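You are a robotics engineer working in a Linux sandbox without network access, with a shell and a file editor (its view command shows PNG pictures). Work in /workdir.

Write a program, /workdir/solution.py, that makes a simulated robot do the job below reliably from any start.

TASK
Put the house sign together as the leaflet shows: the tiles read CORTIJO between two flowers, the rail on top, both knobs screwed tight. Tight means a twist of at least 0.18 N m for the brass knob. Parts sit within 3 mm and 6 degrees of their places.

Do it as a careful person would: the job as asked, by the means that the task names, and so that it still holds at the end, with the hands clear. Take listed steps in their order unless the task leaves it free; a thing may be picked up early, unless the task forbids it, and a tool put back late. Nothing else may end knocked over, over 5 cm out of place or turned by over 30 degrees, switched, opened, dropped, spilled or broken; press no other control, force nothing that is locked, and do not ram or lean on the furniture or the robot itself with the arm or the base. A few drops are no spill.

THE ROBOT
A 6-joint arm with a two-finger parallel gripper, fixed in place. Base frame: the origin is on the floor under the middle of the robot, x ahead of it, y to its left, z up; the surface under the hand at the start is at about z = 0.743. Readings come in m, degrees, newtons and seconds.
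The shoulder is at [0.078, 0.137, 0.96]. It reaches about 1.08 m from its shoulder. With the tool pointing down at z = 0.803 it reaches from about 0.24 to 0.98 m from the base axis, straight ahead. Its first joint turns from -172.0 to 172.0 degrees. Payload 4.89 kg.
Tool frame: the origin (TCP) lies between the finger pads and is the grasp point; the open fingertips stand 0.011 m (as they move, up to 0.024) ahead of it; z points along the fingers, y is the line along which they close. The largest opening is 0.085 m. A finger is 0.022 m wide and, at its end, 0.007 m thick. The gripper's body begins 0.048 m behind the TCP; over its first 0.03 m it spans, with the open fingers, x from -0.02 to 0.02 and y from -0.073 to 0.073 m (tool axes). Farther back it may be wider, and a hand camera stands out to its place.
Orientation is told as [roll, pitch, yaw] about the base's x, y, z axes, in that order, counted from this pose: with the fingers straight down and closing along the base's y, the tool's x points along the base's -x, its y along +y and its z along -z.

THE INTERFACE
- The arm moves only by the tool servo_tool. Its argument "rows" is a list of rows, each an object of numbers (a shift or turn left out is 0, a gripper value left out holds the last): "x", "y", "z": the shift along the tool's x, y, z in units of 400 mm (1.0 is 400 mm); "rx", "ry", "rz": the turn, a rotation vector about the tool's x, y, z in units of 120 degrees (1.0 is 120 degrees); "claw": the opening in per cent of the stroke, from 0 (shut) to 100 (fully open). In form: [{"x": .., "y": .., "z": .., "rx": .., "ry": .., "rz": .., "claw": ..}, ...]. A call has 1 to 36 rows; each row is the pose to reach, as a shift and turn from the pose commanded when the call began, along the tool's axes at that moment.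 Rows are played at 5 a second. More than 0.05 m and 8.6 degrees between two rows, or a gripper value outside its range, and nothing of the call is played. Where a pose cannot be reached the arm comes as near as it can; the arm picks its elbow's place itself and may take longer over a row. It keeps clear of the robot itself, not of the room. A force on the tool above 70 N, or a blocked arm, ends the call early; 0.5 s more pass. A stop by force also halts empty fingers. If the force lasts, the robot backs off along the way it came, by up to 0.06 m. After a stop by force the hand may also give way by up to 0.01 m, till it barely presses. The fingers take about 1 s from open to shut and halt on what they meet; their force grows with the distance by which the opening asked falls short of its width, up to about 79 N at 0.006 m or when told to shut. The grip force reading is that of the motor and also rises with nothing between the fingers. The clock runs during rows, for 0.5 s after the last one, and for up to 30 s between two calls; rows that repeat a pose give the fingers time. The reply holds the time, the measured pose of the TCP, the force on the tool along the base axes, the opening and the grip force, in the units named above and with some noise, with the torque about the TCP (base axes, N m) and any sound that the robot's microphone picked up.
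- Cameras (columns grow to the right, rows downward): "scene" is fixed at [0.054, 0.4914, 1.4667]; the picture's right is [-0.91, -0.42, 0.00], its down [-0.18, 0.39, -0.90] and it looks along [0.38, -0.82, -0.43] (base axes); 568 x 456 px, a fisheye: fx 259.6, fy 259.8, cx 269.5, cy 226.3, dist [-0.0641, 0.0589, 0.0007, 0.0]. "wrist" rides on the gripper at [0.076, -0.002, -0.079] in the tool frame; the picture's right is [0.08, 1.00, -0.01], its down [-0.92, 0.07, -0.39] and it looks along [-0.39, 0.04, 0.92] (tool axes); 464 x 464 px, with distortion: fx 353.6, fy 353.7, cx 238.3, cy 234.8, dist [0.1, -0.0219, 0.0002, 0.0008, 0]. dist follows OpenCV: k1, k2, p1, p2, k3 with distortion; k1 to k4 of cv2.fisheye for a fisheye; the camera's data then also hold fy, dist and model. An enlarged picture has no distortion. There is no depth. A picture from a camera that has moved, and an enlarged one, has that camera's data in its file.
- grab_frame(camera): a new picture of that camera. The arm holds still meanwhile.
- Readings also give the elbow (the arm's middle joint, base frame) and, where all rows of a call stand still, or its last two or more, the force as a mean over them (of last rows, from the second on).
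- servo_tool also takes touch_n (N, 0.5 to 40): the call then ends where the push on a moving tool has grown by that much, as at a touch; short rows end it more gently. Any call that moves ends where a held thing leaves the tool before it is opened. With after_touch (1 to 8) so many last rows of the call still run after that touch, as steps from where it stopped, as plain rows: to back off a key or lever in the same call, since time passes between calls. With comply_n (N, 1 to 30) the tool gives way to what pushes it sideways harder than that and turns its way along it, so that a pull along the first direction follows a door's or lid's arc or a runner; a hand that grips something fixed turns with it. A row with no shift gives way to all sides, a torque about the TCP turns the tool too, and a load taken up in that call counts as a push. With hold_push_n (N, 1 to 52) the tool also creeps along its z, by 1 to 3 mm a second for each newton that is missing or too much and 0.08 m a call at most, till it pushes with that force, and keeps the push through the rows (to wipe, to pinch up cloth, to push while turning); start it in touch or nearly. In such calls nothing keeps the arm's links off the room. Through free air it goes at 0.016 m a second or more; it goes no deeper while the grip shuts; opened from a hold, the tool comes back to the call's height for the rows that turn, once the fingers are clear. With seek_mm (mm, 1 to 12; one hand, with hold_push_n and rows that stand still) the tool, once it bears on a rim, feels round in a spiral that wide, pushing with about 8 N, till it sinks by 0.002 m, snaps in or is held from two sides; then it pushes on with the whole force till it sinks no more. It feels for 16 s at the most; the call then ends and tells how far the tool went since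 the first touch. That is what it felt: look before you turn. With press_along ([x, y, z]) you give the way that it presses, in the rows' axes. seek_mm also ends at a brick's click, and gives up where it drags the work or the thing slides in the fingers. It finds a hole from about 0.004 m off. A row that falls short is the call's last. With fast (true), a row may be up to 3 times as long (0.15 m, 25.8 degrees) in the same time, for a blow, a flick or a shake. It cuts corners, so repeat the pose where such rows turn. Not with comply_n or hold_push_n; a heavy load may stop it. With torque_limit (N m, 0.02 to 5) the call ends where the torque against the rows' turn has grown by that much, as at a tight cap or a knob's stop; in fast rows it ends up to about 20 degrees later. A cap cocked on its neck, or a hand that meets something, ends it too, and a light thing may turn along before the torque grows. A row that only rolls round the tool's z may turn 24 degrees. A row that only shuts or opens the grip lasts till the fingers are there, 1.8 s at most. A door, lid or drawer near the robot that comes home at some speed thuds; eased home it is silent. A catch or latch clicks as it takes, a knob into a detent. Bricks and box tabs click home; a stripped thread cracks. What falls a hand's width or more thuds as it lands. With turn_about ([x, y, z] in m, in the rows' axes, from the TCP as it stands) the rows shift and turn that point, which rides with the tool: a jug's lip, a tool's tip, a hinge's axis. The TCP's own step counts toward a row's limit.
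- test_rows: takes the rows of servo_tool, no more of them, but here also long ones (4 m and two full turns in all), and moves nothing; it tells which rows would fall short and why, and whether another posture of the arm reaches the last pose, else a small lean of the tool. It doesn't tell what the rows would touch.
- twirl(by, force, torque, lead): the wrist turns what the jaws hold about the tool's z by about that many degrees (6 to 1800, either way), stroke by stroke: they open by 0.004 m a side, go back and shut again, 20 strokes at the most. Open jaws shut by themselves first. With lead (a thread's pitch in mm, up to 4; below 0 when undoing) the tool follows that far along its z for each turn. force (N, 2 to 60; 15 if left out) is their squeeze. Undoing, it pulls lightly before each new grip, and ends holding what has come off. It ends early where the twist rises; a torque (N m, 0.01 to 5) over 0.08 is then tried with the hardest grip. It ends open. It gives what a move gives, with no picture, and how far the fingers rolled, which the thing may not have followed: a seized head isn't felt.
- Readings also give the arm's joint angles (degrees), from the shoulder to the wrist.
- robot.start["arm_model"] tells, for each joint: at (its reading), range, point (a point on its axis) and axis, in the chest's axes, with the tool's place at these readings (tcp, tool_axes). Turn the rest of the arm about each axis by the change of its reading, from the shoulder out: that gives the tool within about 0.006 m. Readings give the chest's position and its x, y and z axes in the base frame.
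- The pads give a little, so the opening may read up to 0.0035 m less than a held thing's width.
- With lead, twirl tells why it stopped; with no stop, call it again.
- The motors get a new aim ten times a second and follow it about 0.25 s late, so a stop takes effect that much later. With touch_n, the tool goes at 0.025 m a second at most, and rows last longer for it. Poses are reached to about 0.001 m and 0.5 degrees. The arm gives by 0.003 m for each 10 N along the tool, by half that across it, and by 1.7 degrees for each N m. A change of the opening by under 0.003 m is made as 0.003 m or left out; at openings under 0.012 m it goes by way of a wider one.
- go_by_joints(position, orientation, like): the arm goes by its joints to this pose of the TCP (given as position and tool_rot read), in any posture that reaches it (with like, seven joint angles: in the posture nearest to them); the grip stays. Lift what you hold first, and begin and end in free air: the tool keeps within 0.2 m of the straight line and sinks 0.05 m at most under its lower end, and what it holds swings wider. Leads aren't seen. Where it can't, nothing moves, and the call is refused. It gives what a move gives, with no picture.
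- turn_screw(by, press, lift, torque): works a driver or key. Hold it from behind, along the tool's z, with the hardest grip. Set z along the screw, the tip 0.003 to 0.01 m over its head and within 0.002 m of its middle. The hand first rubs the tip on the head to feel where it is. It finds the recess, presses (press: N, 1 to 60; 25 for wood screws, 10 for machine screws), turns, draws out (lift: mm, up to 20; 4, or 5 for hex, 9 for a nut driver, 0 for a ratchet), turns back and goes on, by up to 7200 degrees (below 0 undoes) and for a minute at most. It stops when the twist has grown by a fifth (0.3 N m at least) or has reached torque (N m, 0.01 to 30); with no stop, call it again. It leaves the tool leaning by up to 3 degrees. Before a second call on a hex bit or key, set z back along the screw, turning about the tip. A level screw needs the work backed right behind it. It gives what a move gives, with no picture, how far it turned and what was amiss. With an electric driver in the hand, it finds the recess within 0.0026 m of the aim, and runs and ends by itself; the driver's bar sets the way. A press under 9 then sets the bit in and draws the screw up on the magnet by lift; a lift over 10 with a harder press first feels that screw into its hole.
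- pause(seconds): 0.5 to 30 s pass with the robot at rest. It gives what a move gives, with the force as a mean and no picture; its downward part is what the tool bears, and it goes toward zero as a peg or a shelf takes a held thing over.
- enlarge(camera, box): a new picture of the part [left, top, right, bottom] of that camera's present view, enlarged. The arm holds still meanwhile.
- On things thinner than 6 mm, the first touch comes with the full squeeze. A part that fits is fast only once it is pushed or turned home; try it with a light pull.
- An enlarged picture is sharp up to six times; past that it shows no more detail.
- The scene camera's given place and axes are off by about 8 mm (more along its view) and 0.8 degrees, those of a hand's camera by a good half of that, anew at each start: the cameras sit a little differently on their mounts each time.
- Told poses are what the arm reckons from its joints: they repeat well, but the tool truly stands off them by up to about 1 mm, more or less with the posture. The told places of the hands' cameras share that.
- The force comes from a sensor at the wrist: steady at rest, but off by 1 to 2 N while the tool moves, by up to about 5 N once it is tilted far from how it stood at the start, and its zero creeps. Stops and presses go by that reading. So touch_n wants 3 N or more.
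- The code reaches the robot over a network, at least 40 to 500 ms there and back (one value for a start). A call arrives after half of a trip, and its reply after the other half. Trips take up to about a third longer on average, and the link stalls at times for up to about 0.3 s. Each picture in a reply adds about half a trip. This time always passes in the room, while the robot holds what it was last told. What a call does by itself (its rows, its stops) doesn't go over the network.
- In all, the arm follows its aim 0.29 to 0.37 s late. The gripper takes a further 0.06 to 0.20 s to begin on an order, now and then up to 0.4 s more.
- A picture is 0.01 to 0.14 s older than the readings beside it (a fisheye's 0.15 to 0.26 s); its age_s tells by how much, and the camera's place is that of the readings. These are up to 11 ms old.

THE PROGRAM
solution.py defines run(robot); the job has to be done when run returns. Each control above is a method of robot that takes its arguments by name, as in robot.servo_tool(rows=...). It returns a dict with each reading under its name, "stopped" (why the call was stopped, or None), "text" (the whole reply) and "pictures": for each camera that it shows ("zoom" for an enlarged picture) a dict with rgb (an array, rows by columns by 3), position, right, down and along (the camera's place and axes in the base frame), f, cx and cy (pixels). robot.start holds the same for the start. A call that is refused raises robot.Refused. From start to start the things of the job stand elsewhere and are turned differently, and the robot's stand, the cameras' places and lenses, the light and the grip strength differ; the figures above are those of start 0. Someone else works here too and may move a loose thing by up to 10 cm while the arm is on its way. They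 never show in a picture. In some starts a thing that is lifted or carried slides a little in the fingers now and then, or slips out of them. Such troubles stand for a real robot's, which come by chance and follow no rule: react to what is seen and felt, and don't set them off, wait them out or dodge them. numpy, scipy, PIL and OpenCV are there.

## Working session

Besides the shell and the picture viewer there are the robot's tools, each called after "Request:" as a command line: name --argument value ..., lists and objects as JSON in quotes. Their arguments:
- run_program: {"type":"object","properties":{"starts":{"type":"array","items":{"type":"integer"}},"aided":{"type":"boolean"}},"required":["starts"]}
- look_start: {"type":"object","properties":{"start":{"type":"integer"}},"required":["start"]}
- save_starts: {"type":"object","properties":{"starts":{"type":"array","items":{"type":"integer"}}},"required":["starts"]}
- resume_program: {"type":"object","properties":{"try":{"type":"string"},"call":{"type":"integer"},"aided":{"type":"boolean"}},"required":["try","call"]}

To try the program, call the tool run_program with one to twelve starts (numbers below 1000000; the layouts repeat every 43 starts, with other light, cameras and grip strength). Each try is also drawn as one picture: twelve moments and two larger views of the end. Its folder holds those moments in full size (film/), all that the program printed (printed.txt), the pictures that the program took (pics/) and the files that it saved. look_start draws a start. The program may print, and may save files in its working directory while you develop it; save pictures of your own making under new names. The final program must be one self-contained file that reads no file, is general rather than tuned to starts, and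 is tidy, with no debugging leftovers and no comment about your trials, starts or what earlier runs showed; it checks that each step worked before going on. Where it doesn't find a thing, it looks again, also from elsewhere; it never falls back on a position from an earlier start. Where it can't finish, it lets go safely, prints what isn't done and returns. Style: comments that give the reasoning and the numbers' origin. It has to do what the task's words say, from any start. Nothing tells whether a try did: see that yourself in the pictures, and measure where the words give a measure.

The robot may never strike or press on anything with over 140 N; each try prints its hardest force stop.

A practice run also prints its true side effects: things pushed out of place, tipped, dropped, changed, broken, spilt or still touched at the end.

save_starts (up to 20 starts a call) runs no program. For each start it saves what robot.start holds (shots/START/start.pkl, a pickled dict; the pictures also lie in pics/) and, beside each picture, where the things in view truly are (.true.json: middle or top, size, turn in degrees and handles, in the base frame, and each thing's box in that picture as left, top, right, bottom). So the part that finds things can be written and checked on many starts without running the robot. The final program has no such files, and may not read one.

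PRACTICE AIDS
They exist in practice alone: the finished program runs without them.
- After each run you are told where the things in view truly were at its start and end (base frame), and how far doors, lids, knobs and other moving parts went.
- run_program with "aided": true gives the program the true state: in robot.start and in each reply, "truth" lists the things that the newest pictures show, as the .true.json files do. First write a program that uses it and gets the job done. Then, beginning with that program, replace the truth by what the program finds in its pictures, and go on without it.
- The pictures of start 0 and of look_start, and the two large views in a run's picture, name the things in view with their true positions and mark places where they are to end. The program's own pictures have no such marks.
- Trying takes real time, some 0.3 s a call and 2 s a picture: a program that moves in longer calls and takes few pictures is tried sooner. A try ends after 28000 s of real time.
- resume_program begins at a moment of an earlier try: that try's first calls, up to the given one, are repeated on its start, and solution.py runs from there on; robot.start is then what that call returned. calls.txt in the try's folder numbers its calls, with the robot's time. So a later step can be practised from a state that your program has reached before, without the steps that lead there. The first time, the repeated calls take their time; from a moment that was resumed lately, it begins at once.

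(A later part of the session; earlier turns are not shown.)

```bash
cd /workdir && cat src/70_grasp.py src/80_scout.py
```

```text
# ---------------------------------------------------------------- ways to take hold

class Grasp:
    """The fingers close along the line across on a point of the thing, with their tips depth beyond it. They
    point down, but for a tilt round that line. lean tips the hand sideways; a standing tile follows that as the
    fingers shut, other things are held by their edges. All lengths are given in mm."""

    def __init__(self, thing, point, across, width, gap, depth, lift, tilt=0, lean=0, cost=0.0):
        self.width = width * MM * thing.scale
        self.opening, self.lift = min(STROKE, self.width + 2 * gap * MM), lift * MM
        self.cost = cost + abs(tilt) / 8 + (lean / 3) ** 2
        point, up = thing.out(np.array(point) * MM), way_out(across)
        axes = turn(-tilt * across) @ np.column_stack([np.cross(up, across), across, -up])
        square = Pose(point - (tip_reach(self.width) - depth * MM) * axes[:, 2], axes)
        tool = square.turned(lean * np.cross(across, up), point)
        tips = tool.out(corners(box(11.5, self.opening / 2 / MM + 8, (0, tip_reach(self.width) / MM))))
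        rise = max(0, thing.corners()[:, 2].min() + 2 * MM - tips[:, 2].min()) * up / up[2]  # keeps them off the table
        shut = square if thing.shape is TILE and thing.stands else tool
        self.tool = thing.pose.inverse() * tool.shifted(rise)  # the tool in the thing's coordinates
        self.hold = shut.shifted(rise).inverse() * thing.pose  # the held thing in the tool's


def tile_grasps(tile):
    """By the faces. Between close neighbours the fingers open less, go in only with their thin ends,
    or keep to one side."""
    return [Grasp(tile, (x, 0, TILE_HEIGHT - depth), side * tile.pose.R[:, 1], TILE_THICK, gap, 0, 70, tilt, lean,
                  abs(x) / 4 + (7 - gap) / 4 + (24 - depth) / 8)
            for side, x, (gap, depth), tilt, lean in product(
                (1, -1), (0, -4, 4, -9, 9), ((7, 24), (7, 17), (3.5, 17), (3.5, 10)), range(-32, 33, 8),
                (0, -4, 4, -8, 8))]


def rail_grasps(rail):
    """Across the middle, where it balances."""
    return [Grasp(rail, (x, 0, 0), side * rail.pose.R[:, 1], RAIL_WIDTH, gap, 6, 30, tilt, lean,
                  (x / 12) ** 2 + (8 - gap) / 2)
            for side, x, gap, tilt, lean in product(
                (1, -1), range(-60, 61, 15), (8, 3), range(-48, 49, 6), (0, -4, 4, -8, 8))]


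def frame_grasps(frame):
    """Across both walls of its channel."""
    return [Grasp(frame, (0, 0, 18), side * frame.pose.R[:, 1], 14.5, 9, 8, 25, tilt)
            for side, tilt in product((1, -1), range(-30, 31, 6))]


def knob_grasps(knob, tilts=(0,)):
    """By the band, from any side. The knob is round, so in the hand it is the same from all of them."""
    grasps = []
    for yaw, gap, tilt in product(range(0, 360, 15), (9, 4), tilts):
        across = knob.pose.R @ towards(yaw + 90)
        grasps.append(Grasp(knob, (0, 0, 11.5), across, KNOB_WIDTH, gap, 8.5, 45, tilt, cost=(9 - gap) / 4))
        grasps[-1].hold = grasps[-1].hold * upright((0, 0, 0), yaw)
    return grasps


def fitting_grasps(thing):
    """The grasps from which the thing can go straight into the sign."""
    if thing.shape is RAIL:
        return rail_grasps(thing) if thing.pose.R[2, 2] > 0.65 else []
    return (tile_grasps if thing.shape is TILE else knob_grasps)(thing) if thing.stands else []


def fallen_grasps(thing):
    """A tile or knob that doesn't stand is taken across any of its widths that lies nearly level."""
    if thing.shape is KNOB:
        height, widths = 15.5, [(thing.pose.R[:, 1], KNOB_WIDTH)]
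    else:
        height, widths = TILE_HEIGHT / 2, zip(thing.pose.R.T, (TILE_WIDTH, TILE_THICK, TILE_HEIGHT))
    return [Grasp(thing, (0, 0, height), side * across, width, gap, 5.5, 45, tilt, cost=(9 - gap) / 4)
            for (across, width), side, gap, tilt in product(widths, (1, -1), (9, 4), range(-40, 41, 10))
            if abs(across[2]) < 0.6]


def detours(bench, thing):
    """Moves on the table that make a thing easier to fit, the most helpful first: grasps, and goals for them."""
    places = bench.free_places(thing)
    if thing.shape is RAIL:
        # It tips from its side onto its lips at 43 degrees, and from its back onto its side at 62. Over the
        # table the hand can't lean that far, so it takes hold leaning the other way.
        roll = 90 * round(heading(thing.pose.R[2, :0:-1]) / 90)
        axis, width, lean = (2, RAIL_THICK + RAIL_LIP, 22) if abs(roll) == 90 else (1, RAIL_WIDTH, 16)
        for by, lean in [(lean + 46, lean)] * bool(roll) + [(0, 0)]:
            yield ([Grasp(thing, (x, 0, -1), side * thing.pose.R[:, axis], width + lean / 10, 4, -2, 30, tilt,
                          way * lean, (x / 12) ** 2)
                    for side, way, x, tilt in product((1, -1), (1, -1), range(-45, 46, 15), range(-30, 31, 10))],
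                   [thing.resting(place.R @ turn(yaw * Z) @ turn((roll - np.sign(roll) * by) * X),
                                  place.p + by / 9 * MM * Z) for place in places for yaw in (0, 180)])
        return
    standing = [place * upright((0, 0, 0), yaw) for place in places for yaw in range(0, 360, 30)]
    if thing.stands:
        yield tile_grasps(thing) if thing.shape is TILE else knob_grasps(thing, range(-24, 25, 8)), standing
        return
    yield fallen_grasps(thing), standing
    # With its top end towards the robot, the hand has the most room to lean over that end.
    yield fallen_grasps(thing), [
        thing.resting(turn((bench.arm.bearing(place.p) + 180) * Z) @ ON_SIDE @ turn(roll * Z), place.p)
        for place in places for roll in range(0, 360, 90)]


def plans(bench, thing, grasps, goals):
    """Grasps that work both where the thing is and at one of the goals: cost, grasp, the goal's number."""
    for grasp in sorted(grasps, key=lambda grasp: grasp.cost):
        cost = grasp.cost + bench.crowding(thing.pose * grasp.tool, grasp, thing)
        if cost < np.inf:
            roll = bench.arm.posture(thing.pose * grasp.tool)[2]
            tools = [goal * grasp.hold.inverse() for goal in goals]
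            costs = [bench.crowding(tool, grasp, thing) + abs(bench.arm.posture(tool)[2] - roll) / 300
                     + 8 * (1 + tool.R[2, 2]) + 0.5 * number / len(tools) for number, tool in enumerate(tools)]
            if min(costs, default=np.inf) < np.inf:
                yield cost + min(costs), grasp, int(np.argmin(costs))


def best_plan(bench, thing, grasps, goals):
    return min(islice(plans(bench, thing, grasps, goals), 24), key=lambda plan: plan[0], default=None)


def stud_overreach(arm, frame):
    """The fingers must point straight down over both studs, from 2 cm above a knob's first place there."""
    tools = [Pose(frame.out(np.array([end * STUD, 0, STUD_TOP + 45]) * MM), DOWN) for end in (-1, 1)]
    return max(map(arm.overreach, tools))


def nearer_places(bench):
    """Poses for the frame with both studs in reach and room left to grip the other parts, the nearest first."""
    frame = bench.frame
    rim = strokes(box_lines(box(192.5, 35, (0, 6)), foot=False), 8 * MM)[0]
    moves = sorted(product(range(-210, 211, 15), range(-120, 121, 8), range(-24, 25, 2)),
                   key=lambda move: norm(np.array(move) * (1, 1, 2)))
    for x, y, yaw in moves:
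        moved = frame.moved(frame.pose * upright((x * MM, y * MM, 0), yaw))
        studs = moved.out(np.outer((-1, 1), STUD * MM * X))
        if (bench.arm.radius(studs).max() < 0.93 and bench.room.beyond(moved.out(rim)).max() < 0.015
                and stud_overreach(bench.arm, moved) < -6 * MM
                and all(moved.distance(other.middle) > 0.038 and other.distance(moved.out(rim)).min() > 0.01
                        for other in bench.things(but=frame))):
            yield moved.pose


# ---------------------------------------------------------------- looking

KIT = Counter([*SIGN, "frame", "rail", "knob", "knob"])

# Views that show each place within half a metre of the frame from at least three sides: the TCP's distance
# from the base, its bearing from the frame's, its height, the hand's yaw from that bearing, and its pitch.
SURVEY = [(0.62, -25, 0.35, 120, -15), (0.74, -20, 0.35, 80, -15), (0.82, 5, 0.32, 80, 5), (0.62, 5, 0.35, 80, 5),
          (0.74, 10, 0.35, 40, 5), (0.5, -20, 0.35, 40, 5), (0.5, -20, 0.35, 0, 5), (0.56, 0, 0.35, -80, 5),
          (0.56, 30, 0.35, -40, 5), (0.74, 30, 0.35, -40, 5), (0.74, 30, 0.35, -80, 5), (0.74, 5, 0.35, -80, 5),
          (0.74, -10, 0.35, -120, 5), (0.74, 25, 0.35, -165, -5)]


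def slanting(yaw, degrees):
    """A line of sight that leans from straight down towards the heading yaw."""
    return pointing(yaw, degrees)[:, 2]


def best_of(things):
    return max(things, key=lambda thing: thing.match)


def showing(views, point):
    return [view for view in views if view.shows(view.project([point]))[0]]


def overlaps(thing, other):
    return other.distance(np.vstack([thing.middle, 0.3 * thing.middle + 0.7 * thing.corners()[:8]])).min() < 0


class Scout:
    """Finds and checks the parts with the wrist camera, and keeps the bench's record of them."""

    def __init__(self, bench):
        self.bench, self.arm, self.lens = bench, bench.arm, bench.lens
        self.bearing = None  # of the frame, once the camera is calibrated
        self.last_frame = None
        self.hints = []  # where missing things were last

    def inspect(self, points, line=-Z, margin=15 * MM, nearest=0.17, screens=()):
        """Looks at the points as nearly along the line as there is room for, past the screens;
        failing any such place, from where the hand is."""
        points = np.reshape(points, (-1, 3))
        bench, camera = self.bench, self.lens.at(Pose()).R
        first, floor = self.arm.bearing(points.mean(0)) - 10, bench.free_height() + tip_reach(0)
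        options = []
        for yaw, pitch, row in product(range(0, 360, 15), range(-30, 31, 10), (-0.4, -0.15, 0.1, 0.3, 0.5)):
            axes = pointing(yaw, pitch)
            astray = np.degrees(np.arccos(min(1, line @ axes @ camera @ unit(np.array([0, row, 1])))))
            cost = astray / 12 + (astray / 10) ** 2 + abs(pitch) / 20 + abs(wrap(first - yaw) - self.arm.roll) / 120
            options += [(cost + distance / 0.08 + 12 * abs(row + 0.15) * margin / distance, axes, distance, row)
                        for distance in nearest * 1.22 ** np.arange(6)]
        best, least = None, np.inf
        for cost, axes, distance, row in sorted(options, key=lambda option: option[0]):
            if cost > least:
                break
            tool = self.lens.aimed(points.mean(0), axes, distance, row)
            if floor < tool.p[2] < bench.table + 0.35 and self.arm.reaches(tool) and bench.has_room(tool):
                cost += 12 * np.mean(~in_sight(self.lens.at(tool).p, points, screens))
                if cost < least:
                    best, least = tool, cost
        if best:
            bench.travel(best, STROKE)
        return self.lens.look(points, margin)

    def sweep(self, tools):
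        """Whole pictures from high up. Falling short of a pose does no harm, but meeting something does."""
        views = []
        for tool in tools:
            if not self.arm.move(self.arm.drawn_in(tool), opening=STROKE, rest=1) and self.arm.reply["stopped"]:
                raise Trouble(f"a move ended early: {self.arm.reply['stopped']}")
            views.append(self.lens.look())
        return views

    def survey(self, bearing):
        tools = [Pose(self.arm.around(radius, bearing + aside, self.bench.table + height),
                      pointing(bearing + aside + yaw, pitch)) for radius, aside, height, yaw, pitch in SURVEY]
        self.bench.room.add([self.arm.base, *map(self.arm.wrist, tools)])
        return self.sweep(tools)

    def spot_frame(self):
        """The frame's bearing. The hand first turns on the spot, where it is known to have room."""
        arm, table = self.arm, self.bench.table
        bearing, radius, views = arm.bearing(arm.wrist(arm.pose)), arm.radius(arm.wrist(arm.pose)), []
        for sure in (0.68, 0.6, 0.4):  # the frame rates over 0.7, shadows and the like up to 0.65
            wrist = arm.around(radius, bearing, table + 0.585)
            turns = [pointing(bearing + yaw, 12) for yaw in range(-100, 101, 50)]
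            views += self.sweep([Pose(wrist + arm.hand * axes[:, 2], axes) for axes in turns])
            for score, pose in dark_bars(views, Grid(wrist, 1.0, 6 * MM), table + 6 * MM, 0.33, 0.06, 0.04):
                if score > sure and 0.4 < arm.radius(pose.p) < 1.15:
                    return arm.bearing(pose.p)
            bearing, radius = bearing + np.clip(25 - bearing, -20, 20), 0.55  # towards the scene camera's field
        raise Trouble("the frame is nowhere to be seen")

    def missing(self):
        return KIT - Counter(thing.name for thing in self.bench.things())

    def lose(self, thing):
        self.hints.append(thing.middle)
        if thing is self.bench.frame:
            self.bench.frame = None
        self.bench.loose = [other for other in self.bench.loose if other is not thing]

    def take_stock(self):
        """Searches until the whole kit is accounted for: where the missing parts were last,
        then all over the table, then from nearer round its edges."""
        arm, bench, views = self.arm, self.bench, []
        if self.bearing is None:
            bearing = self.spot_frame()
            views = self.survey(bearing)
            bench.table = calibrate(self.lens, views, arm.around(0.72, bearing + 5, 0), bench.table)
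            self.search(views, arm.around(0.76, bearing + 5, 0), 0.62)
            self.bearing = arm.bearing(bench.frame.pose.p) if bench.frame else None
        if self.bearing is None:
            raise Trouble("what looked like the frame is something else")
        hints, self.hints = self.hints[-2:], []
        edges = [arm.around(radius, self.bearing + aside, 0) for aside in (-18, 24) for radius in (0.85, 0.6)]
        for centre in hints + [None] * (not views) + edges:
            if self.missing() and centre is None:
                bench.travel(bench.raised(arm.pose))
                views += self.survey(self.bearing)
                self.search(views, arm.around(0.76, self.bearing + 5, 0), 0.62)
            elif self.missing():
                centre = np.append(centre[:2], bench.table + 0.03)
                views += [self.inspect(centre, slanting(arm.bearing(centre) + yaw, 22), 0.2, 0.36)
                          for yaw in range(-140, 141, 70)]
                self.search(views, centre, 0.36)
        if self.missing():
            raise Trouble("not found: " + ", ".join(self.missing().elements()))

    def search(self, views, centre, half):
        if self.missing()["frame"]:
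            self.find_frame(views, Grid(centre, half + 0.05, 4 * MM))
        if not self.bench.frame:
            return
        if self.missing()["rail"]:
            self.find_rail(views, Grid(centre, half + 0.1, 3 * MM))
        # The tiles are read last: by then it is known that there is room to look at them from behind.
        grid, count = Grid(centre, half, 1.25 * MM), sum(self.missing()[name] for name in set(SIGN))
        tiles = self.guess_tiles(views, grid) if count else []
        if self.missing()["knob"]:
            self.find_knobs(views, grid, tiles[:count])
        self.read_tiles(tiles, count, views)

    def enter(self, thing):
        self.bench.loose.append(thing)
        self.bench.note_place(thing)

    def vacant(self, thing):
        """Whether the thing could stand there: not in another, and not far outside the known room."""
        return (self.bench.room.beyond(thing.middle) < 0.3
                and not any(overlaps(thing, other) for other in self.bench.things() if other.shape is not HOLDER))

    def measure(self, bar, freedom=ON_TABLE, others=()):
        """Fits the frame or the rail to close views of both its ends, from straight above, where heights don't matter."""
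        height = POST_TOP if bar.shape is FRAME else 0
        ends = sorted(bar.out(np.array([(-STUD, 0, height), (STUD, 0, height)]) * MM),
                      key=lambda end: norm(end - self.arm.pose.p))
        views = [self.inspect(end, margin=40 * MM) for end in ends]
        others = [other for other in others if other is not bar]
        seen = best_of(fit(bar.moved(bar.pose), views, reaches, freedom, others)
                       for reaches in ((2.5, 1.2), (5, 2.5, 1.2), (15, 8, 4, 2, 1.2)))
        bar.pose, bar.scale, bar.match = seen.pose, seen.scale, seen.match
        return bar

    def check_frame(self):
        frame = self.bench.frame
        if not self.measure(frame, others=self.bench.things()).seen(0.1):  # iron on iron is faint
            self.lose(frame)
            raise Trouble("the frame isn't where it was")

    def find_frame(self, views, grid):
        bench, old = self.bench, self.last_frame
        scales, stretch = ([old.scale], 0) if old else ((0.92, 0.97, 1.03, 1.09), 0.04)
        for _, pose in dark_bars(views, grid, bench.table + 6 * MM, 0.33, 0.06, 0.04):
            if old and abs(wrap(pose.yaw - old.pose.yaw)) > 90:
                pose = pose.turned(180 * Z)
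            guesses = [Thing(FRAME, pose.at_height(bench.table), scale, "frame") for scale in scales]
            frame = best_of(fit(guess, views, (12, 6, 3, 1.5), (15, 15, 0, 0, 0, 5, stretch), bench.assembly(guess))
                            for guess in guesses)
            if frame.seen():
                bench.note_place(frame)
                self.measure(frame, (5, 5, 0, 0, 0, 2, stretch / 4), bench.assembly(frame))
                if not bench.fitted:
                    sides = [self.inspect(frame.out(WALL_TOP * MM * Z), slanting(frame.pose.yaw + side, 28), 0.06)
                             for side in (-90, 90)]
                    if sum(wall_evidence(frame, view) for view in views + 3 * sides) < 0:
                        frame.pose = frame.pose.turned(180 * Z)
                bench.frame = self.last_frame = frame
                return

    def find_rail(self, views, grid):
        bench, scale = self.bench, self.bench.frame.scale
        height = bench.table + RAIL_LIP * MM * scale
        for _, pose in dark_bars(views, grid, height + RAIL_THICK * MM, 2 * RAIL_HALF * MM * scale, 0.016, 0.014):
            rail = fit(Thing(RAIL, pose.at_height(height), scale, "rail"), views, (12, 6, 3, 1.5), others=bench.things())
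            if rail.seen() and self.vacant(rail) and self.measure(rail, others=bench.things()).seen():
                return self.enter(rail)

    def guess_tiles(self, views, grid):
        """Tiles are told by their tops. They count as found only once their faces have been read."""
        scale, foot = self.bench.frame.scale, self.bench.table + 5.5 * MM  # in a holder
        tops = rectangles(views, grid, foot + TILE_HEIGHT * MM * scale, TILE_WIDTH * MM * scale,
                          TILE_THICK * MM * scale, 20)
        guesses = [fit(Thing(TILE, pose.at_height(foot), scale), showing(views, pose.p), (4, 2, 1.2), AT_ANY_HEIGHT)
                   for _, pose in tops]
        return [tile for tile in guesses if tile.seen() and self.vacant(tile)]

    def read_tiles(self, guesses, count, views):
        bench, close, likely = self.bench, [], guesses[:count]
        for tile in 2 * likely + guesses[count:count + 2]:  # a second round profits from the views of the first
            if self.missing().keys() & set(SIGN) and self.vacant(tile):
                self.read(tile, views, close, bench.things() + [other for other in likely if not overlaps(tile, other)])
                if self.missing()[tile.name]:
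                    self.enter(tile)
                    bench.holders.append(Thing(HOLDER, tile.pose.at_height(bench.table), tile.scale))

    def read(self, tile, views, close, screens):
        """Names the tile and turns its pose the right way round. Close views serve its neighbours too."""
        if tile.into(self.arm.base)[1] > 0:
            tile.pose = tile.pose.turned(180 * Z)  # the side towards the robot is the easier to see
        for look in (False, False, True, True):
            if look and read_face(tile, close, screens) is None:
                close.append(self.inspect(tile.out(FACE[::12, ::15]), slanting(tile.pose.yaw + 90, 42), 0.1,
                                          screens=screens))
            fit(tile, showing(views + close, tile.middle), (2, 1.2), AT_ANY_HEIGHT, screens)
            tile.name = read_face(tile, close, screens)
            if tile.name in SIGN:
                return
            tile.pose = tile.pose.turned(180 * Z)

    def find_knobs(self, views, grid, tiles):
        bench, scale = self.bench, self.bench.frame.scale
        rounds = circles(views, grid, bench.table + 14 * MM * scale, 13 * MM * scale, 16)
        guesses = (Thing(KNOB, pose.at_height(bench.table), scale, "knob") for _, pose in rounds
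                   if all(tile.distance(pose.p) > 0.02 for tile in tiles))
        for guess in islice(filter(self.vacant, guesses), 5):
            if self.missing()["knob"]:
                self.examine_knob(guess)

    def examine_knob(self, guess):
        """Looks from two sides whether a knob stands or lies there, and enters it if so."""
        bench, centre = self.bench, guess.middle
        views = [self.inspect(centre, slanting(self.arm.bearing(centre) + yaw, 25), 40 * MM, screens=bench.things())
                 for yaw in (-45, 45)]
        ground = np.append(centre[:2], bench.table)
        on_side = Pose(np.array([-12, 0, 12.4]) * MM * guess.scale, turn(90 * Y))
        poses = [(upright(ground, 0), 0)] + [(upright(ground, yaw) * on_side, 20) for yaw in range(0, 360, 30)]
        knob = best_of(fit(guess.moved(pose), views, (8, 4, 2, 1.2), (10, 10, 0, 0, 0, spin, 0))
                       for pose, spin in poses)
        if knob.seen() and self.vacant(knob):
            self.enter(knob)
```

```bash
cd /workdir && cat src/85_hand.py src/90_job.py
```

```text
# ---------------------------------------------------------------- picking and placing

class Hand:
    """Takes things, carries them and sets them down, looking and feeling at each stage."""

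    def __init__(self, scout):
        self.scout, self.bench, self.arm, self.lens = scout, scout.bench, scout.arm, scout.lens
        self.grasp, self.origin = None, None  # of what it holds

    def pick(self, thing, grasp):
        arm, bench = self.arm, self.bench
        bench.travel(bench.raised(thing.pose * grasp.tool), grasp.opening + 0.02)
        # A last look, with the hand turned as it will grip. The middle of a long part tells only how far aside it is.
        long = thing.shape in (FRAME, RAIL)
        view = self.lens.look() if long else self.lens.look(thing.corners(), 15 * MM)
        spin = 0 if long or thing.shape is KNOB and thing.stands else 5
        fit(thing, [view], (4, 2, 1.2), (0 if long else 5, 5, 0, 0, 0, spin, 0), bench.things(),
            thing.pose.R if long else np.eye(3))
        if not thing.seen(0.1):
            self.scout.lose(thing)
            raise Trouble(f"the {thing.name} isn't where it was")
        tool = thing.pose * grasp.tool
        bench.go(tool.shifted(grasp.lift * Z), step=0.02, opening=grasp.opening)
        arrived = arm.move(tool, step=5 * MM, touch_n=6)
        # The pads give by up to 3.5 mm.
        if not arrived or not -3.5 * MM < arm.grip(0) - grasp.width < 2.5 * MM:
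            felt = f"the fingers shut to {arm.opening / MM:.1f} mm" if arrived else "the hand was stopped"
            arm.grip(grasp.opening)
            arm.move(tool.shifted(grasp.lift * Z), step=0.01)
            self.scout.lose(thing)
            raise Trouble(f"{felt} at the {thing.name}")
        # The hand may have stopped a fraction of a millimetre off; across the fingers the grip takes that up.
        hold = grasp.hold.shifted(arm.pose.into(tool.p) * (1, 0, 1))
        self.scout.lose(thing)
        bench.held, self.grasp, self.origin = thing.moved(hold), grasp, thing.pose
        tool = thing.pose * hold.inverse()
        bench.go(arm.pose.shifted(15 * MM * Z), step=5 * MM)
        bench.go(arm.pose.at_height(tool.p[2] + grasp.lift), step=0.015)

    def tool_for(self, goal):
        return goal * self.bench.held.pose.inverse()

    def carry(self, goal):
        """Brings the thing high over the goal and sees how it sits in the fingers now."""
        arm, bench = self.arm, self.bench
        bench.travel(bench.raised(self.tool_for(goal)))
        if arm.opening < self.grasp.width - 3.5 * MM:
            raise Trouble(f"the {bench.held.name} has left the fingers")
        held, long = bench.in_hand()[0], bench.held.shape is RAIL
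        held.shape = WHOLE_TILE if held.shape is TILE else held.shape
        view = self.lens.look(held.corners(), 15 * MM)
        still = fit(held, [view], (1.5, 1), (0, 1, 0, 0, 0, 1 if long else 0, 0), axes=arm.pose.R)
        # Things slide down. A tile shows too few edges to tell its tilt as well, and the rail's ends are out of sight.
        freedom = (0, 0, 3, 0, 5, 0, 0) if long else (2, 0, 3, 0, 0, 0, 0)
        slid = best_of(fit(still.moved(still.pose.shifted(-sink * MM * Z)), [view], (2, 1), (0, 0, 3, 0, 0, 0, 0))
                       for sink in range(-4, 21, 4))
        fit(slid, [view], (1.5, 1), freedom, axes=still.pose.R)
        print('  hold', (still.pose.into(slid.pose.p) * 1000).round(1), turn_of(still.pose.R.T @ slid.pose.R).round(1), '%.2f %.2f' % (still.match, slid.match), true_hold(bench))  #DEV
        has_slid = slid.match > still.match + 0.15 and norm(slid.pose.p - still.pose.p) > 2 * MM
        bench.held.pose = arm.pose.inverse() * (slid if has_slid else still).pose

    def lower(self, goal, entry, touch):
        """Straight down from entry above the goal until it touches. Returns how far short of the goal that is."""
        arm, tool = self.arm, self.tool_for(goal)
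        self.bench.go(tool.shifted((entry + 5 * MM) * Z), step=0.015)
        self.bench.go(tool.shifted(entry * Z))  # a short last move is the most exact
        arm.move(arm.pose.at_height(tool.p[2] - 4 * MM), step=2 * MM, touch_n=touch)
        print('  lower', (goal.into((arm.pose * self.bench.held.pose).p) * 1000).round(1), arm.reply['stopped'])  #DEV
        return arm.pose.p[2] - tool.p[2]

    def insert(self, goal, entry, slack, touch, shifts):
        """Lowers the thing at each of the shifts (x and y in mm, yaw) in turn, until it gets within slack of the goal."""
        for x, y, yaw in shifts:
            if self.lower(goal * upright((x * MM, y * MM, 0), yaw), entry, touch) < slack:
                return
            self.bench.go(self.arm.pose.at_height(self.tool_for(goal).p[2] + entry), step=5 * MM)
        raise Trouble(f"the {self.bench.held.name} doesn't go down into its place")

    def release(self, goal):
        """Lets go and rises. Returns the thing, entered as standing at the goal."""
        arm, bench = self.arm, self.bench
        thing, bench.held = bench.held.moved(goal), None
        if thing.shape is FRAME:
            bench.frame = thing
        else:
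            bench.loose.append(thing)
        arm.grip(self.grasp.opening)
        bench.go(arm.drawn_in(arm.pose.shifted(max(self.grasp.lift, 0.03) * Z)), step=0.012)
        return thing

    def move_on_table(self, thing, grasps, goals):
        """Sets the thing down at one of the goals. Tells whether there was a way to."""
        plan = best_plan(self.bench, thing, grasps, goals)
        if plan:
            _, grasp, number = plan
            self.pick(thing, grasp)
            self.carry(goals[number])
            self.insert(goals[number], 0.02, 4 * MM, 4, [(0, 0, 0)])
            self.release(goals[number])
        return bool(plan)

    def fetch(self, name, goals):
        """Takes a part so that it can go to one of the goals, and returns which. A part that lies
        on its side is stood up first, and one that is awkward to get at is first moved to a free spot."""
        bench = self.bench
        for _ in range(4):
            things = sorted((thing for thing in bench.loose if thing.name == name),
                            key=lambda thing: (not thing.stands, norm(thing.pose.p - goals[0].p)))
            for thing in things:
                plan = thing.stands and best_plan(bench, thing, GRASPS[thing.shape](thing), goals)
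                if plan:
                    self.pick(thing, plan[1])
                    return plan[2]
            thing = things[0]
            spots = bench.free_spots(thing)
            standing = [upright(spot, yaw) for spot in spots for yaw in range(0, 360, 30)]
            if thing.stands:
                grasps = knob_grasps(thing, range(-24, 25, 8)) if thing.shape is KNOB else GRASPS[thing.shape](thing)
                moved = thing.shape is not RAIL and self.move_on_table(thing, grasps, standing)
            else:
                # With its top end towards the robot, the hand has the most room to lean over that end.
                lying = [thing.pose.turned((self.arm.bearing(spot) - heading(-thing.pose.R[:, 2])) * Z, thing.middle)
                         .shifted((spot - thing.middle) * (1, 1, 0)) for spot in spots]
                moved = (self.move_on_table(thing, lying_grasps(thing, (30,)), standing)
                         or self.move_on_table(thing, lying_grasps(thing, (0, -10, 10, -20, 20)), lying))
            if not moved:
                break
        raise Trouble(f"there is no way to take the {name} to its place")

    def put_away(self):
        """After trouble: sets down what the hand still holds, or notes where it was lost."""
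        arm, bench = self.arm, self.bench
        if not bench.held:
            return
        arm.feel()
        if arm.opening < self.grasp.width - 3.5 * MM and arm.opening < 4 * MM:
            self.scout.hints.append(bench.in_hand()[0].middle)
            bench.held = None
            return
        goals = [self.origin]
        if bench.held.shape in (TILE, KNOB) and bench.in_hand()[0].stands:
            goals[:0] = [upright(spot, bench.in_hand()[0].pose.yaw) for spot in bench.free_spots(None)[:3]]
        for goal in goals:
            if goal is self.origin or bench.crowding(self.tool_for(goal), self.grasp, None) < np.inf:
                self.carry(goal)
                if self.lower(goal, 0.08, 4) < 5 * MM or goal is self.origin:
                    self.release(goal)
                    return


# ---------------------------------------------------------------- the job

THREAD_PITCH = 1 * MM  # M6
TIGHT = 0.18  # N m


class Job:
    """The leaflet's steps. Each one checks its result, and can be tried again after Trouble."""

    def __init__(self, robot):
        self.arm = Arm(robot)
        self.bench = Bench(self.arm, Lens(self.arm))
        self.scout = Scout(self.bench)
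        self.hand = Hand(self.scout)

    def steps(self):
        yield "finding the parts", self.scout.take_stock
        yield "bringing the frame within reach", self.bring_frame_near
        for number, name in enumerate(SIGN):
            yield f"tile {number + 1} ({name})", partial(self.set_tile, number)
        yield "the rail", self.set_rail
        for end, side in ((-1, "left"), (1, "right")):
            yield f"starting the {side} knob", partial(self.start_knob, end)
            yield f"tightening the {side} knob", partial(self.tighten_knob, end)
        yield "the last check of the tiles", self.proofread

    def seat(self, x, z, yaw=0):
        """A pose in the frame's coordinates, from nominal millimetres."""
        return upright(np.array([x, 0, z]) * MM * self.bench.frame.scale, yaw)

    def over(self, seat, along=0):
        """Carries the held part over its seat. Returns the seat's pose as it is seen from there,
        which takes out the arm's own error. Only near an end does that show how far along it is."""
        bench, frame = self.bench, self.bench.frame
        self.hand.carry(frame.pose * seat)
        seen = fit(frame.moved(frame.pose), [bench.lens.look()], (3, 1.5, 1), (along, 2, 0, 0, 0, 0, 0),
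                   bench.assembly(frame)[1:] + bench.in_hand(), frame.pose.R)
        print('  over', (frame.pose.into(seen.pose.p) * 1000).round(1), '%.2f' % seen.match)  #DEV
        if not seen.seen(0.2):  # iron on iron is faint, the more so in the hand's shadow
            self.scout.lose(frame)
            raise Trouble("the frame isn't where it was")
        return seen.pose * seat

    def accept(self, key, part, seat):
        """Enters a part as fitted if it was seen down in its seat. Pockets and studs leave only a millimetre
        of play, so what can be amiss is its height and its tilt; 3 mm and 6 degrees are allowed."""
        place = self.bench.frame.pose * seat
        offset = part.middle - part.moved(place).middle
        print('  accept', part.name, (place.into(part.pose.p) * 1000).round(1), turn_of(place.R.T @ part.pose.R).round(1), '%.2f' % part.match)  #DEV
        if not part.seen(0.1):
            self.scout.lose(part)
            raise Trouble(f"the {part.name} isn't seen in its place")
        if abs(offset[2]) > 2.5 * MM or norm(offset) > 5 * MM or part.pose.angle_to(place) > 4:
            raise Trouble(f"the {part.name} doesn't sit right")
        self.bench.loose.remove(part)
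        self.bench.fitted[key] = part.moved(seat)

    def bring_frame_near(self):
        """The knobs can only be turned with the fingers straight down, so the frame may have to come nearer."""
        bench, frame = self.bench, self.bench.frame
        if stud_overreach(self.arm, frame) < 0:
            return
        goals = list(islice(nearer_places(bench), 8))
        plan = best_plan(bench, frame, frame_grasps(frame), goals)
        if not plan:
            raise Trouble("there is no room to bring the frame nearer")
        goal = goals[plan[2]]
        self.hand.pick(frame, plan[1])
        bench.go(self.hand.tool_for(goal).shifted(plan[1].lift * Z), step=0.01, degrees=2)
        self.hand.insert(goal, 0.015, 5 * MM, 10, [(0, 0, 0)])
        bench.note_place(self.hand.release(goal))
        self.scout.check_frame()
        if stud_overreach(self.arm, bench.frame) > 0:
            raise Trouble("a stud is still out of reach")

    def see_tile(self, tile):
        """A tile in the frame as a view of its face shows it: where it sits, and what it reads."""
        bench = self.bench
        screens = [other for other in bench.assembly(bench.frame) if norm(other.pose.p - tile.pose.p) > 5 * MM]
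        view = self.scout.inspect(tile.out(FACE[::12, ::15]), slanting(tile.pose.yaw + 90, 42), 0.03, screens=screens)
        # The walls hold it in y. Its glazed border could pass for its top, but it reads only at its true height.
        for rise in (0, 4, 8, 12):
            seen = fit(tile.moved(tile.pose.shifted(rise * MM * Z)), [view], (3, 1.5, 1), (3, 0, 3, 0, 4, 0, 0),
                       screens, tile.pose.R)
            seen.name = read_face(seen, [view], screens)
            if seen.name in SIGN:
                break
        return seen

    def set_tile(self, number):
        seat = self.seat((number - len(SIGN) // 2) * PITCH, POCKET_FLOOR)
        self.hand.fetch(SIGN[number], [self.bench.frame.pose * seat])
        goal = self.over(seat)
        # A pocket leaves half a millimetre all round. A tile that rubs in it drops home when it is let go.
        self.hand.insert(goal, 31 * MM, 4 * MM, 7, [(0, 0, 0), (1, 0, 0), (-1, 0, 0), (0, 1, 0), (0, -1, 0),
                                                    (2, 0, 0), (-2, 0, 0), (3.5, 0, 0), (-3.5, 0, 0)])
        tile = self.hand.release(goal)
        seen = self.see_tile(tile)
        tile.pose, tile.match = seen.pose, seen.match * (seen.name == tile.name)
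        self.accept(("tile", number), tile, seat)

    def set_rail(self):
        self.scout.check_frame()
        bench, frame = self.bench, self.bench.frame
        rail = next(thing for thing in bench.loose if thing.shape is RAIL)
        if not self.scout.measure(rail, others=bench.things()).seen(0.1):
            self.scout.lose(rail)
            raise Trouble("the rail isn't where it was")
        seats = [self.seat(0, POST_TOP, yaw) for yaw in (0, 180)]  # it fits either way round
        seat = seats[self.hand.fetch("rail", [frame.pose * seat for seat in seats])]
        goal = self.over(seat)
        # The holes find the studs from 1.5 mm off; on a stud's tip the rail stops 15 mm high.
        shifts = sorted(product((0, -2, 2, -4, 4), (0, -1.5, 1.5), (0, -0.5, 0.5)),
                        key=lambda shift: norm(np.array(shift) * (1, 1.5, 4.5)))
        self.hand.insert(goal, 25 * MM, 6 * MM, 6, shifts[:21])
        rail = self.hand.release(goal)
        self.scout.check_frame()
        side = min((-90, 90), key=lambda side: abs(wrap(rail.pose.yaw + side - self.arm.bearing(rail.pose.p))))
        views = [self.scout.inspect(rail.out(end * STUD * MM * X), slanting(rail.pose.yaw + side, slant), 0.04)
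                 for end, slant in ((-1, 0), (-1, 45), (1, 45), (1, 0))]
        seen = best_of(fit(rail.moved(frame.pose * seat.shifted(rise * MM * Z)), views, (4, 2, 1),
                           (2, 2, 5, 0, 2, 1, 0), axes=rail.pose.R) for rise in (0, 6, 12))
        rail.pose, rail.match = seen.pose, seen.match
        self.accept("rail", rail, seat)

    def start_knob(self, end):
        """Sets a knob on a stud and gives it the first turn without letting go."""
        self.scout.check_frame()
        arm, bench, frame = self.arm, self.bench, self.bench.frame
        height = STUD_TOP - 5.5  # its countersink takes in that much of the stud before the threads meet
        first = arm.posture(Pose(frame.out(end * STUD * MM * X), DOWN))[1]
        seat = self.seat(end * STUD, height, first + 160 - frame.pose.yaw)  # with the last joint wound right back
        self.hand.fetch("knob", [frame.pose * seat])
        goal = self.over(seat, along=2)
        tool = self.hand.tool_for(goal)
        self.hand.lower(goal, 11 * MM, 4)
        for seek in ({}, {"seek_mm": 3}):  # on the edge of its countersink a push centres it; seeking drags the frame
            if arm.pose.p[2] - tool.p[2] > 2 * MM:
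                arm.play([arm.pose] * 8, hold_push_n=8, **seek)
                print('  seek', seek, ((arm.pose.p - tool.p) * 1000).round(1), arm.force)  #DEV
        if not -5 * MM < arm.pose.p[2] - tool.p[2] < 2 * MM:
            raise Trouble("the knob doesn't go onto the stud")
        arm.spin(165 - arm.roll, 10, hold_push_n=4, torque_limit=0.2)
        show(arm, '  turned'); print('  ', ((arm.pose.p - tool.p) * 1000).round(1), arm.reply['stopped'])  #DEV
        # A light pull: a thread that has taken holds the hand back. 7 N would lift that end of the sign.
        arm.move(arm.pose.shifted(1 * MM * Z))
        if arm.move(arm.pose.shifted(5 * MM * Z), step=0.5 * MM, touch_n=5):
            raise Trouble("the knob's thread hasn't taken")
        show(arm, '  pulled'); print('  ', ((arm.pose.p - tool.p) * 1000).round(1), arm.reply['stopped'])  #DEV
        knob = self.hand.release(goal)
        bench.loose.remove(knob)
        bench.fitted["knob", end] = knob.moved(seat)

    def knob_gap(self, end):
        """How far the knob's foot is seen above the rail."""
        bench, frame = self.bench, self.bench.frame
        knob = bench.fitted["knob", end]
        centre = knob.moved(frame.pose * knob.pose).middle
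        views = [self.scout.inspect(centre, slanting(self.arm.bearing(centre) + yaw, 40), 0.035) for yaw in (-60, 60)]
        seat = frame.pose * self.seat(end * STUD, POST_TOP + RAIL_THICK)
        seen = best_of(fit(knob.moved(seat.shifted(rise * MM * Z)), views, (4, 2, 1), (3, 3, 3, 0, 0, 0, 0))
                       for rise in (0, 5))
        print('  gap', (seat.into(seen.pose.p) * 1000).round(1), '%.2f' % seen.match)  #DEV
        if not seen.seen(0.1):
            del bench.fitted["knob", end]
            self.scout.lose(seen)
            raise Trouble("the knob isn't on its stud")
        return seen.pose.p[2] - seat.p[2]

    def wrench(self, zero):
        """Turns on in small steps and returns the twist reached. That rises by 0.02 N m a degree, until
        the pads slip or the sign turns along. Single readings chatter by 0.1 N m, so four are averaged."""
        readings, twists = [0, 0, 0], [0]
        while twists[-1] < TIGHT + 0.12 and self.arm.roll < 160:
            self.arm.spin(2 if max(readings[-3:]) > 0.08 else 5)
            readings.append(self.arm.torque[2] - zero)
            twists.append(np.mean(readings[-4:]))
            if max(twists[-8:]) < max(twists) > 0.12:
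                break
        print('  twists', np.round(readings[3:], 2).tolist(), zero)  #DEV
        return max(twists)

    def tighten_knob(self, end):
        """Strokes with a soft grip, which slips harmlessly when the knob comes down on the rail,
        then small steps with the hardest grip until the twist is there."""
        if ("knob", end) not in self.bench.fitted:
            self.start_knob(end)
        self.scout.check_frame()
        arm, bench, frame = self.arm, self.bench, self.bench.frame
        width = KNOB_WIDTH * MM * frame.scale
        place = frame.out(np.array([end * STUD, 0, POST_TOP + RAIL_THICK + 4]) * MM) + tip_reach(width) * Z
        tool = Pose(place, pointing(arm.posture(Pose(place, DOWN))[1] + 165))

        def regrip(opening):
            arm.grip(width + 12 * MM)
            arm.spin(-165 - arm.roll)
            bench.go(tool)
            if abs(arm.grip(opening) - width) > 3.5 * MM:
                raise Trouble(f"the fingers shut to {arm.opening / MM:.1f} mm at the knob")

        bench.travel(bench.raised(tool), width + 16 * MM)
        try:
            bench.go(tool, step=5 * MM, touch_n=6)
            turned = 0
            while turned < 9 * 360:  # seven turns bring it down
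                regrip(width - 2 * MM)
                free = arm.spin(330, 15, THREAD_PITCH, torque_limit=0.1)
                turned += max(arm.roll + 165, 60)
                print('  stroke', arm.roll, arm.opening, arm.reply['grip_force'], arm.force, arm.torque, arm.reply['stopped'])  #DEV
                if not free and "torque" in arm.reply["stopped"]:
                    break
            arm.grip(width + 12 * MM)
            arm.spin(-165 - arm.roll)
            arm.feel()
            zero = arm.torque[2]
            regrip(0)
            twist = self.wrench(zero)
        finally:
            arm.grip(width + 16 * MM)
            arm.move(arm.drawn_in(arm.pose.shifted(0.045 * Z)), step=0.012)
        self.scout.check_frame()
        if self.knob_gap(end) > 2 * MM:
            raise Trouble("the knob isn't down on the rail")
        if twist < TIGHT + 0.03:  # the zero of the reading is that uncertain
            raise Trouble(f"the twist rose to only {twist:.2f} N m")
        print(f"Knob tightened to {twist:.2f} N m.")

    def proofread(self):
        self.scout.check_frame()
        for number, name in enumerate(SIGN):
            tile = self.bench.fitted["tile", number]
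            if self.see_tile(tile.moved(self.bench.frame.pose * tile.pose)).name != name:
                raise Trouble(f"tile {number + 1} reads wrong")

    def attempt(self, name, step):
        """Tries a step up to five times. Tells whether it worked."""
        for tries in range(5):
            try:
                self.hand.put_away()
                if tries and self.bench.frame:
                    self.scout.check_frame()
                if tries == 3:
                    self.bench.loose = []  # something else may have moved: see everything afresh
                self.scout.take_stock()
                step()
                return True
            except (Trouble, self.arm.robot.Refused) as trouble:
                print(f"Trouble with {name}: {trouble}.")
        return False

    def withdraw(self):
        """Ends with empty fingers, high up between the robot and the work."""
        try:
            self.hand.put_away()
            bearing = self.arm.bearing(self.arm.wrist(self.arm.pose))
            self.bench.travel(Pose(self.arm.around(0.55, bearing, self.bench.table + 0.3), pointing(bearing, 10)))
        except (Trouble, self.arm.robot.Refused) as trouble:
            print(f"The hand could not be taken clear: {trouble}.")


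def run(robot):
    job = Job(robot)
    steps = list(job.steps())
    while steps and job.attempt(*steps[0]):
        steps.pop(0)
    job.withdraw()
    print("Not done: " + ", ".join(name for name, _ in steps) + "." if steps else "The sign is put together.")
```

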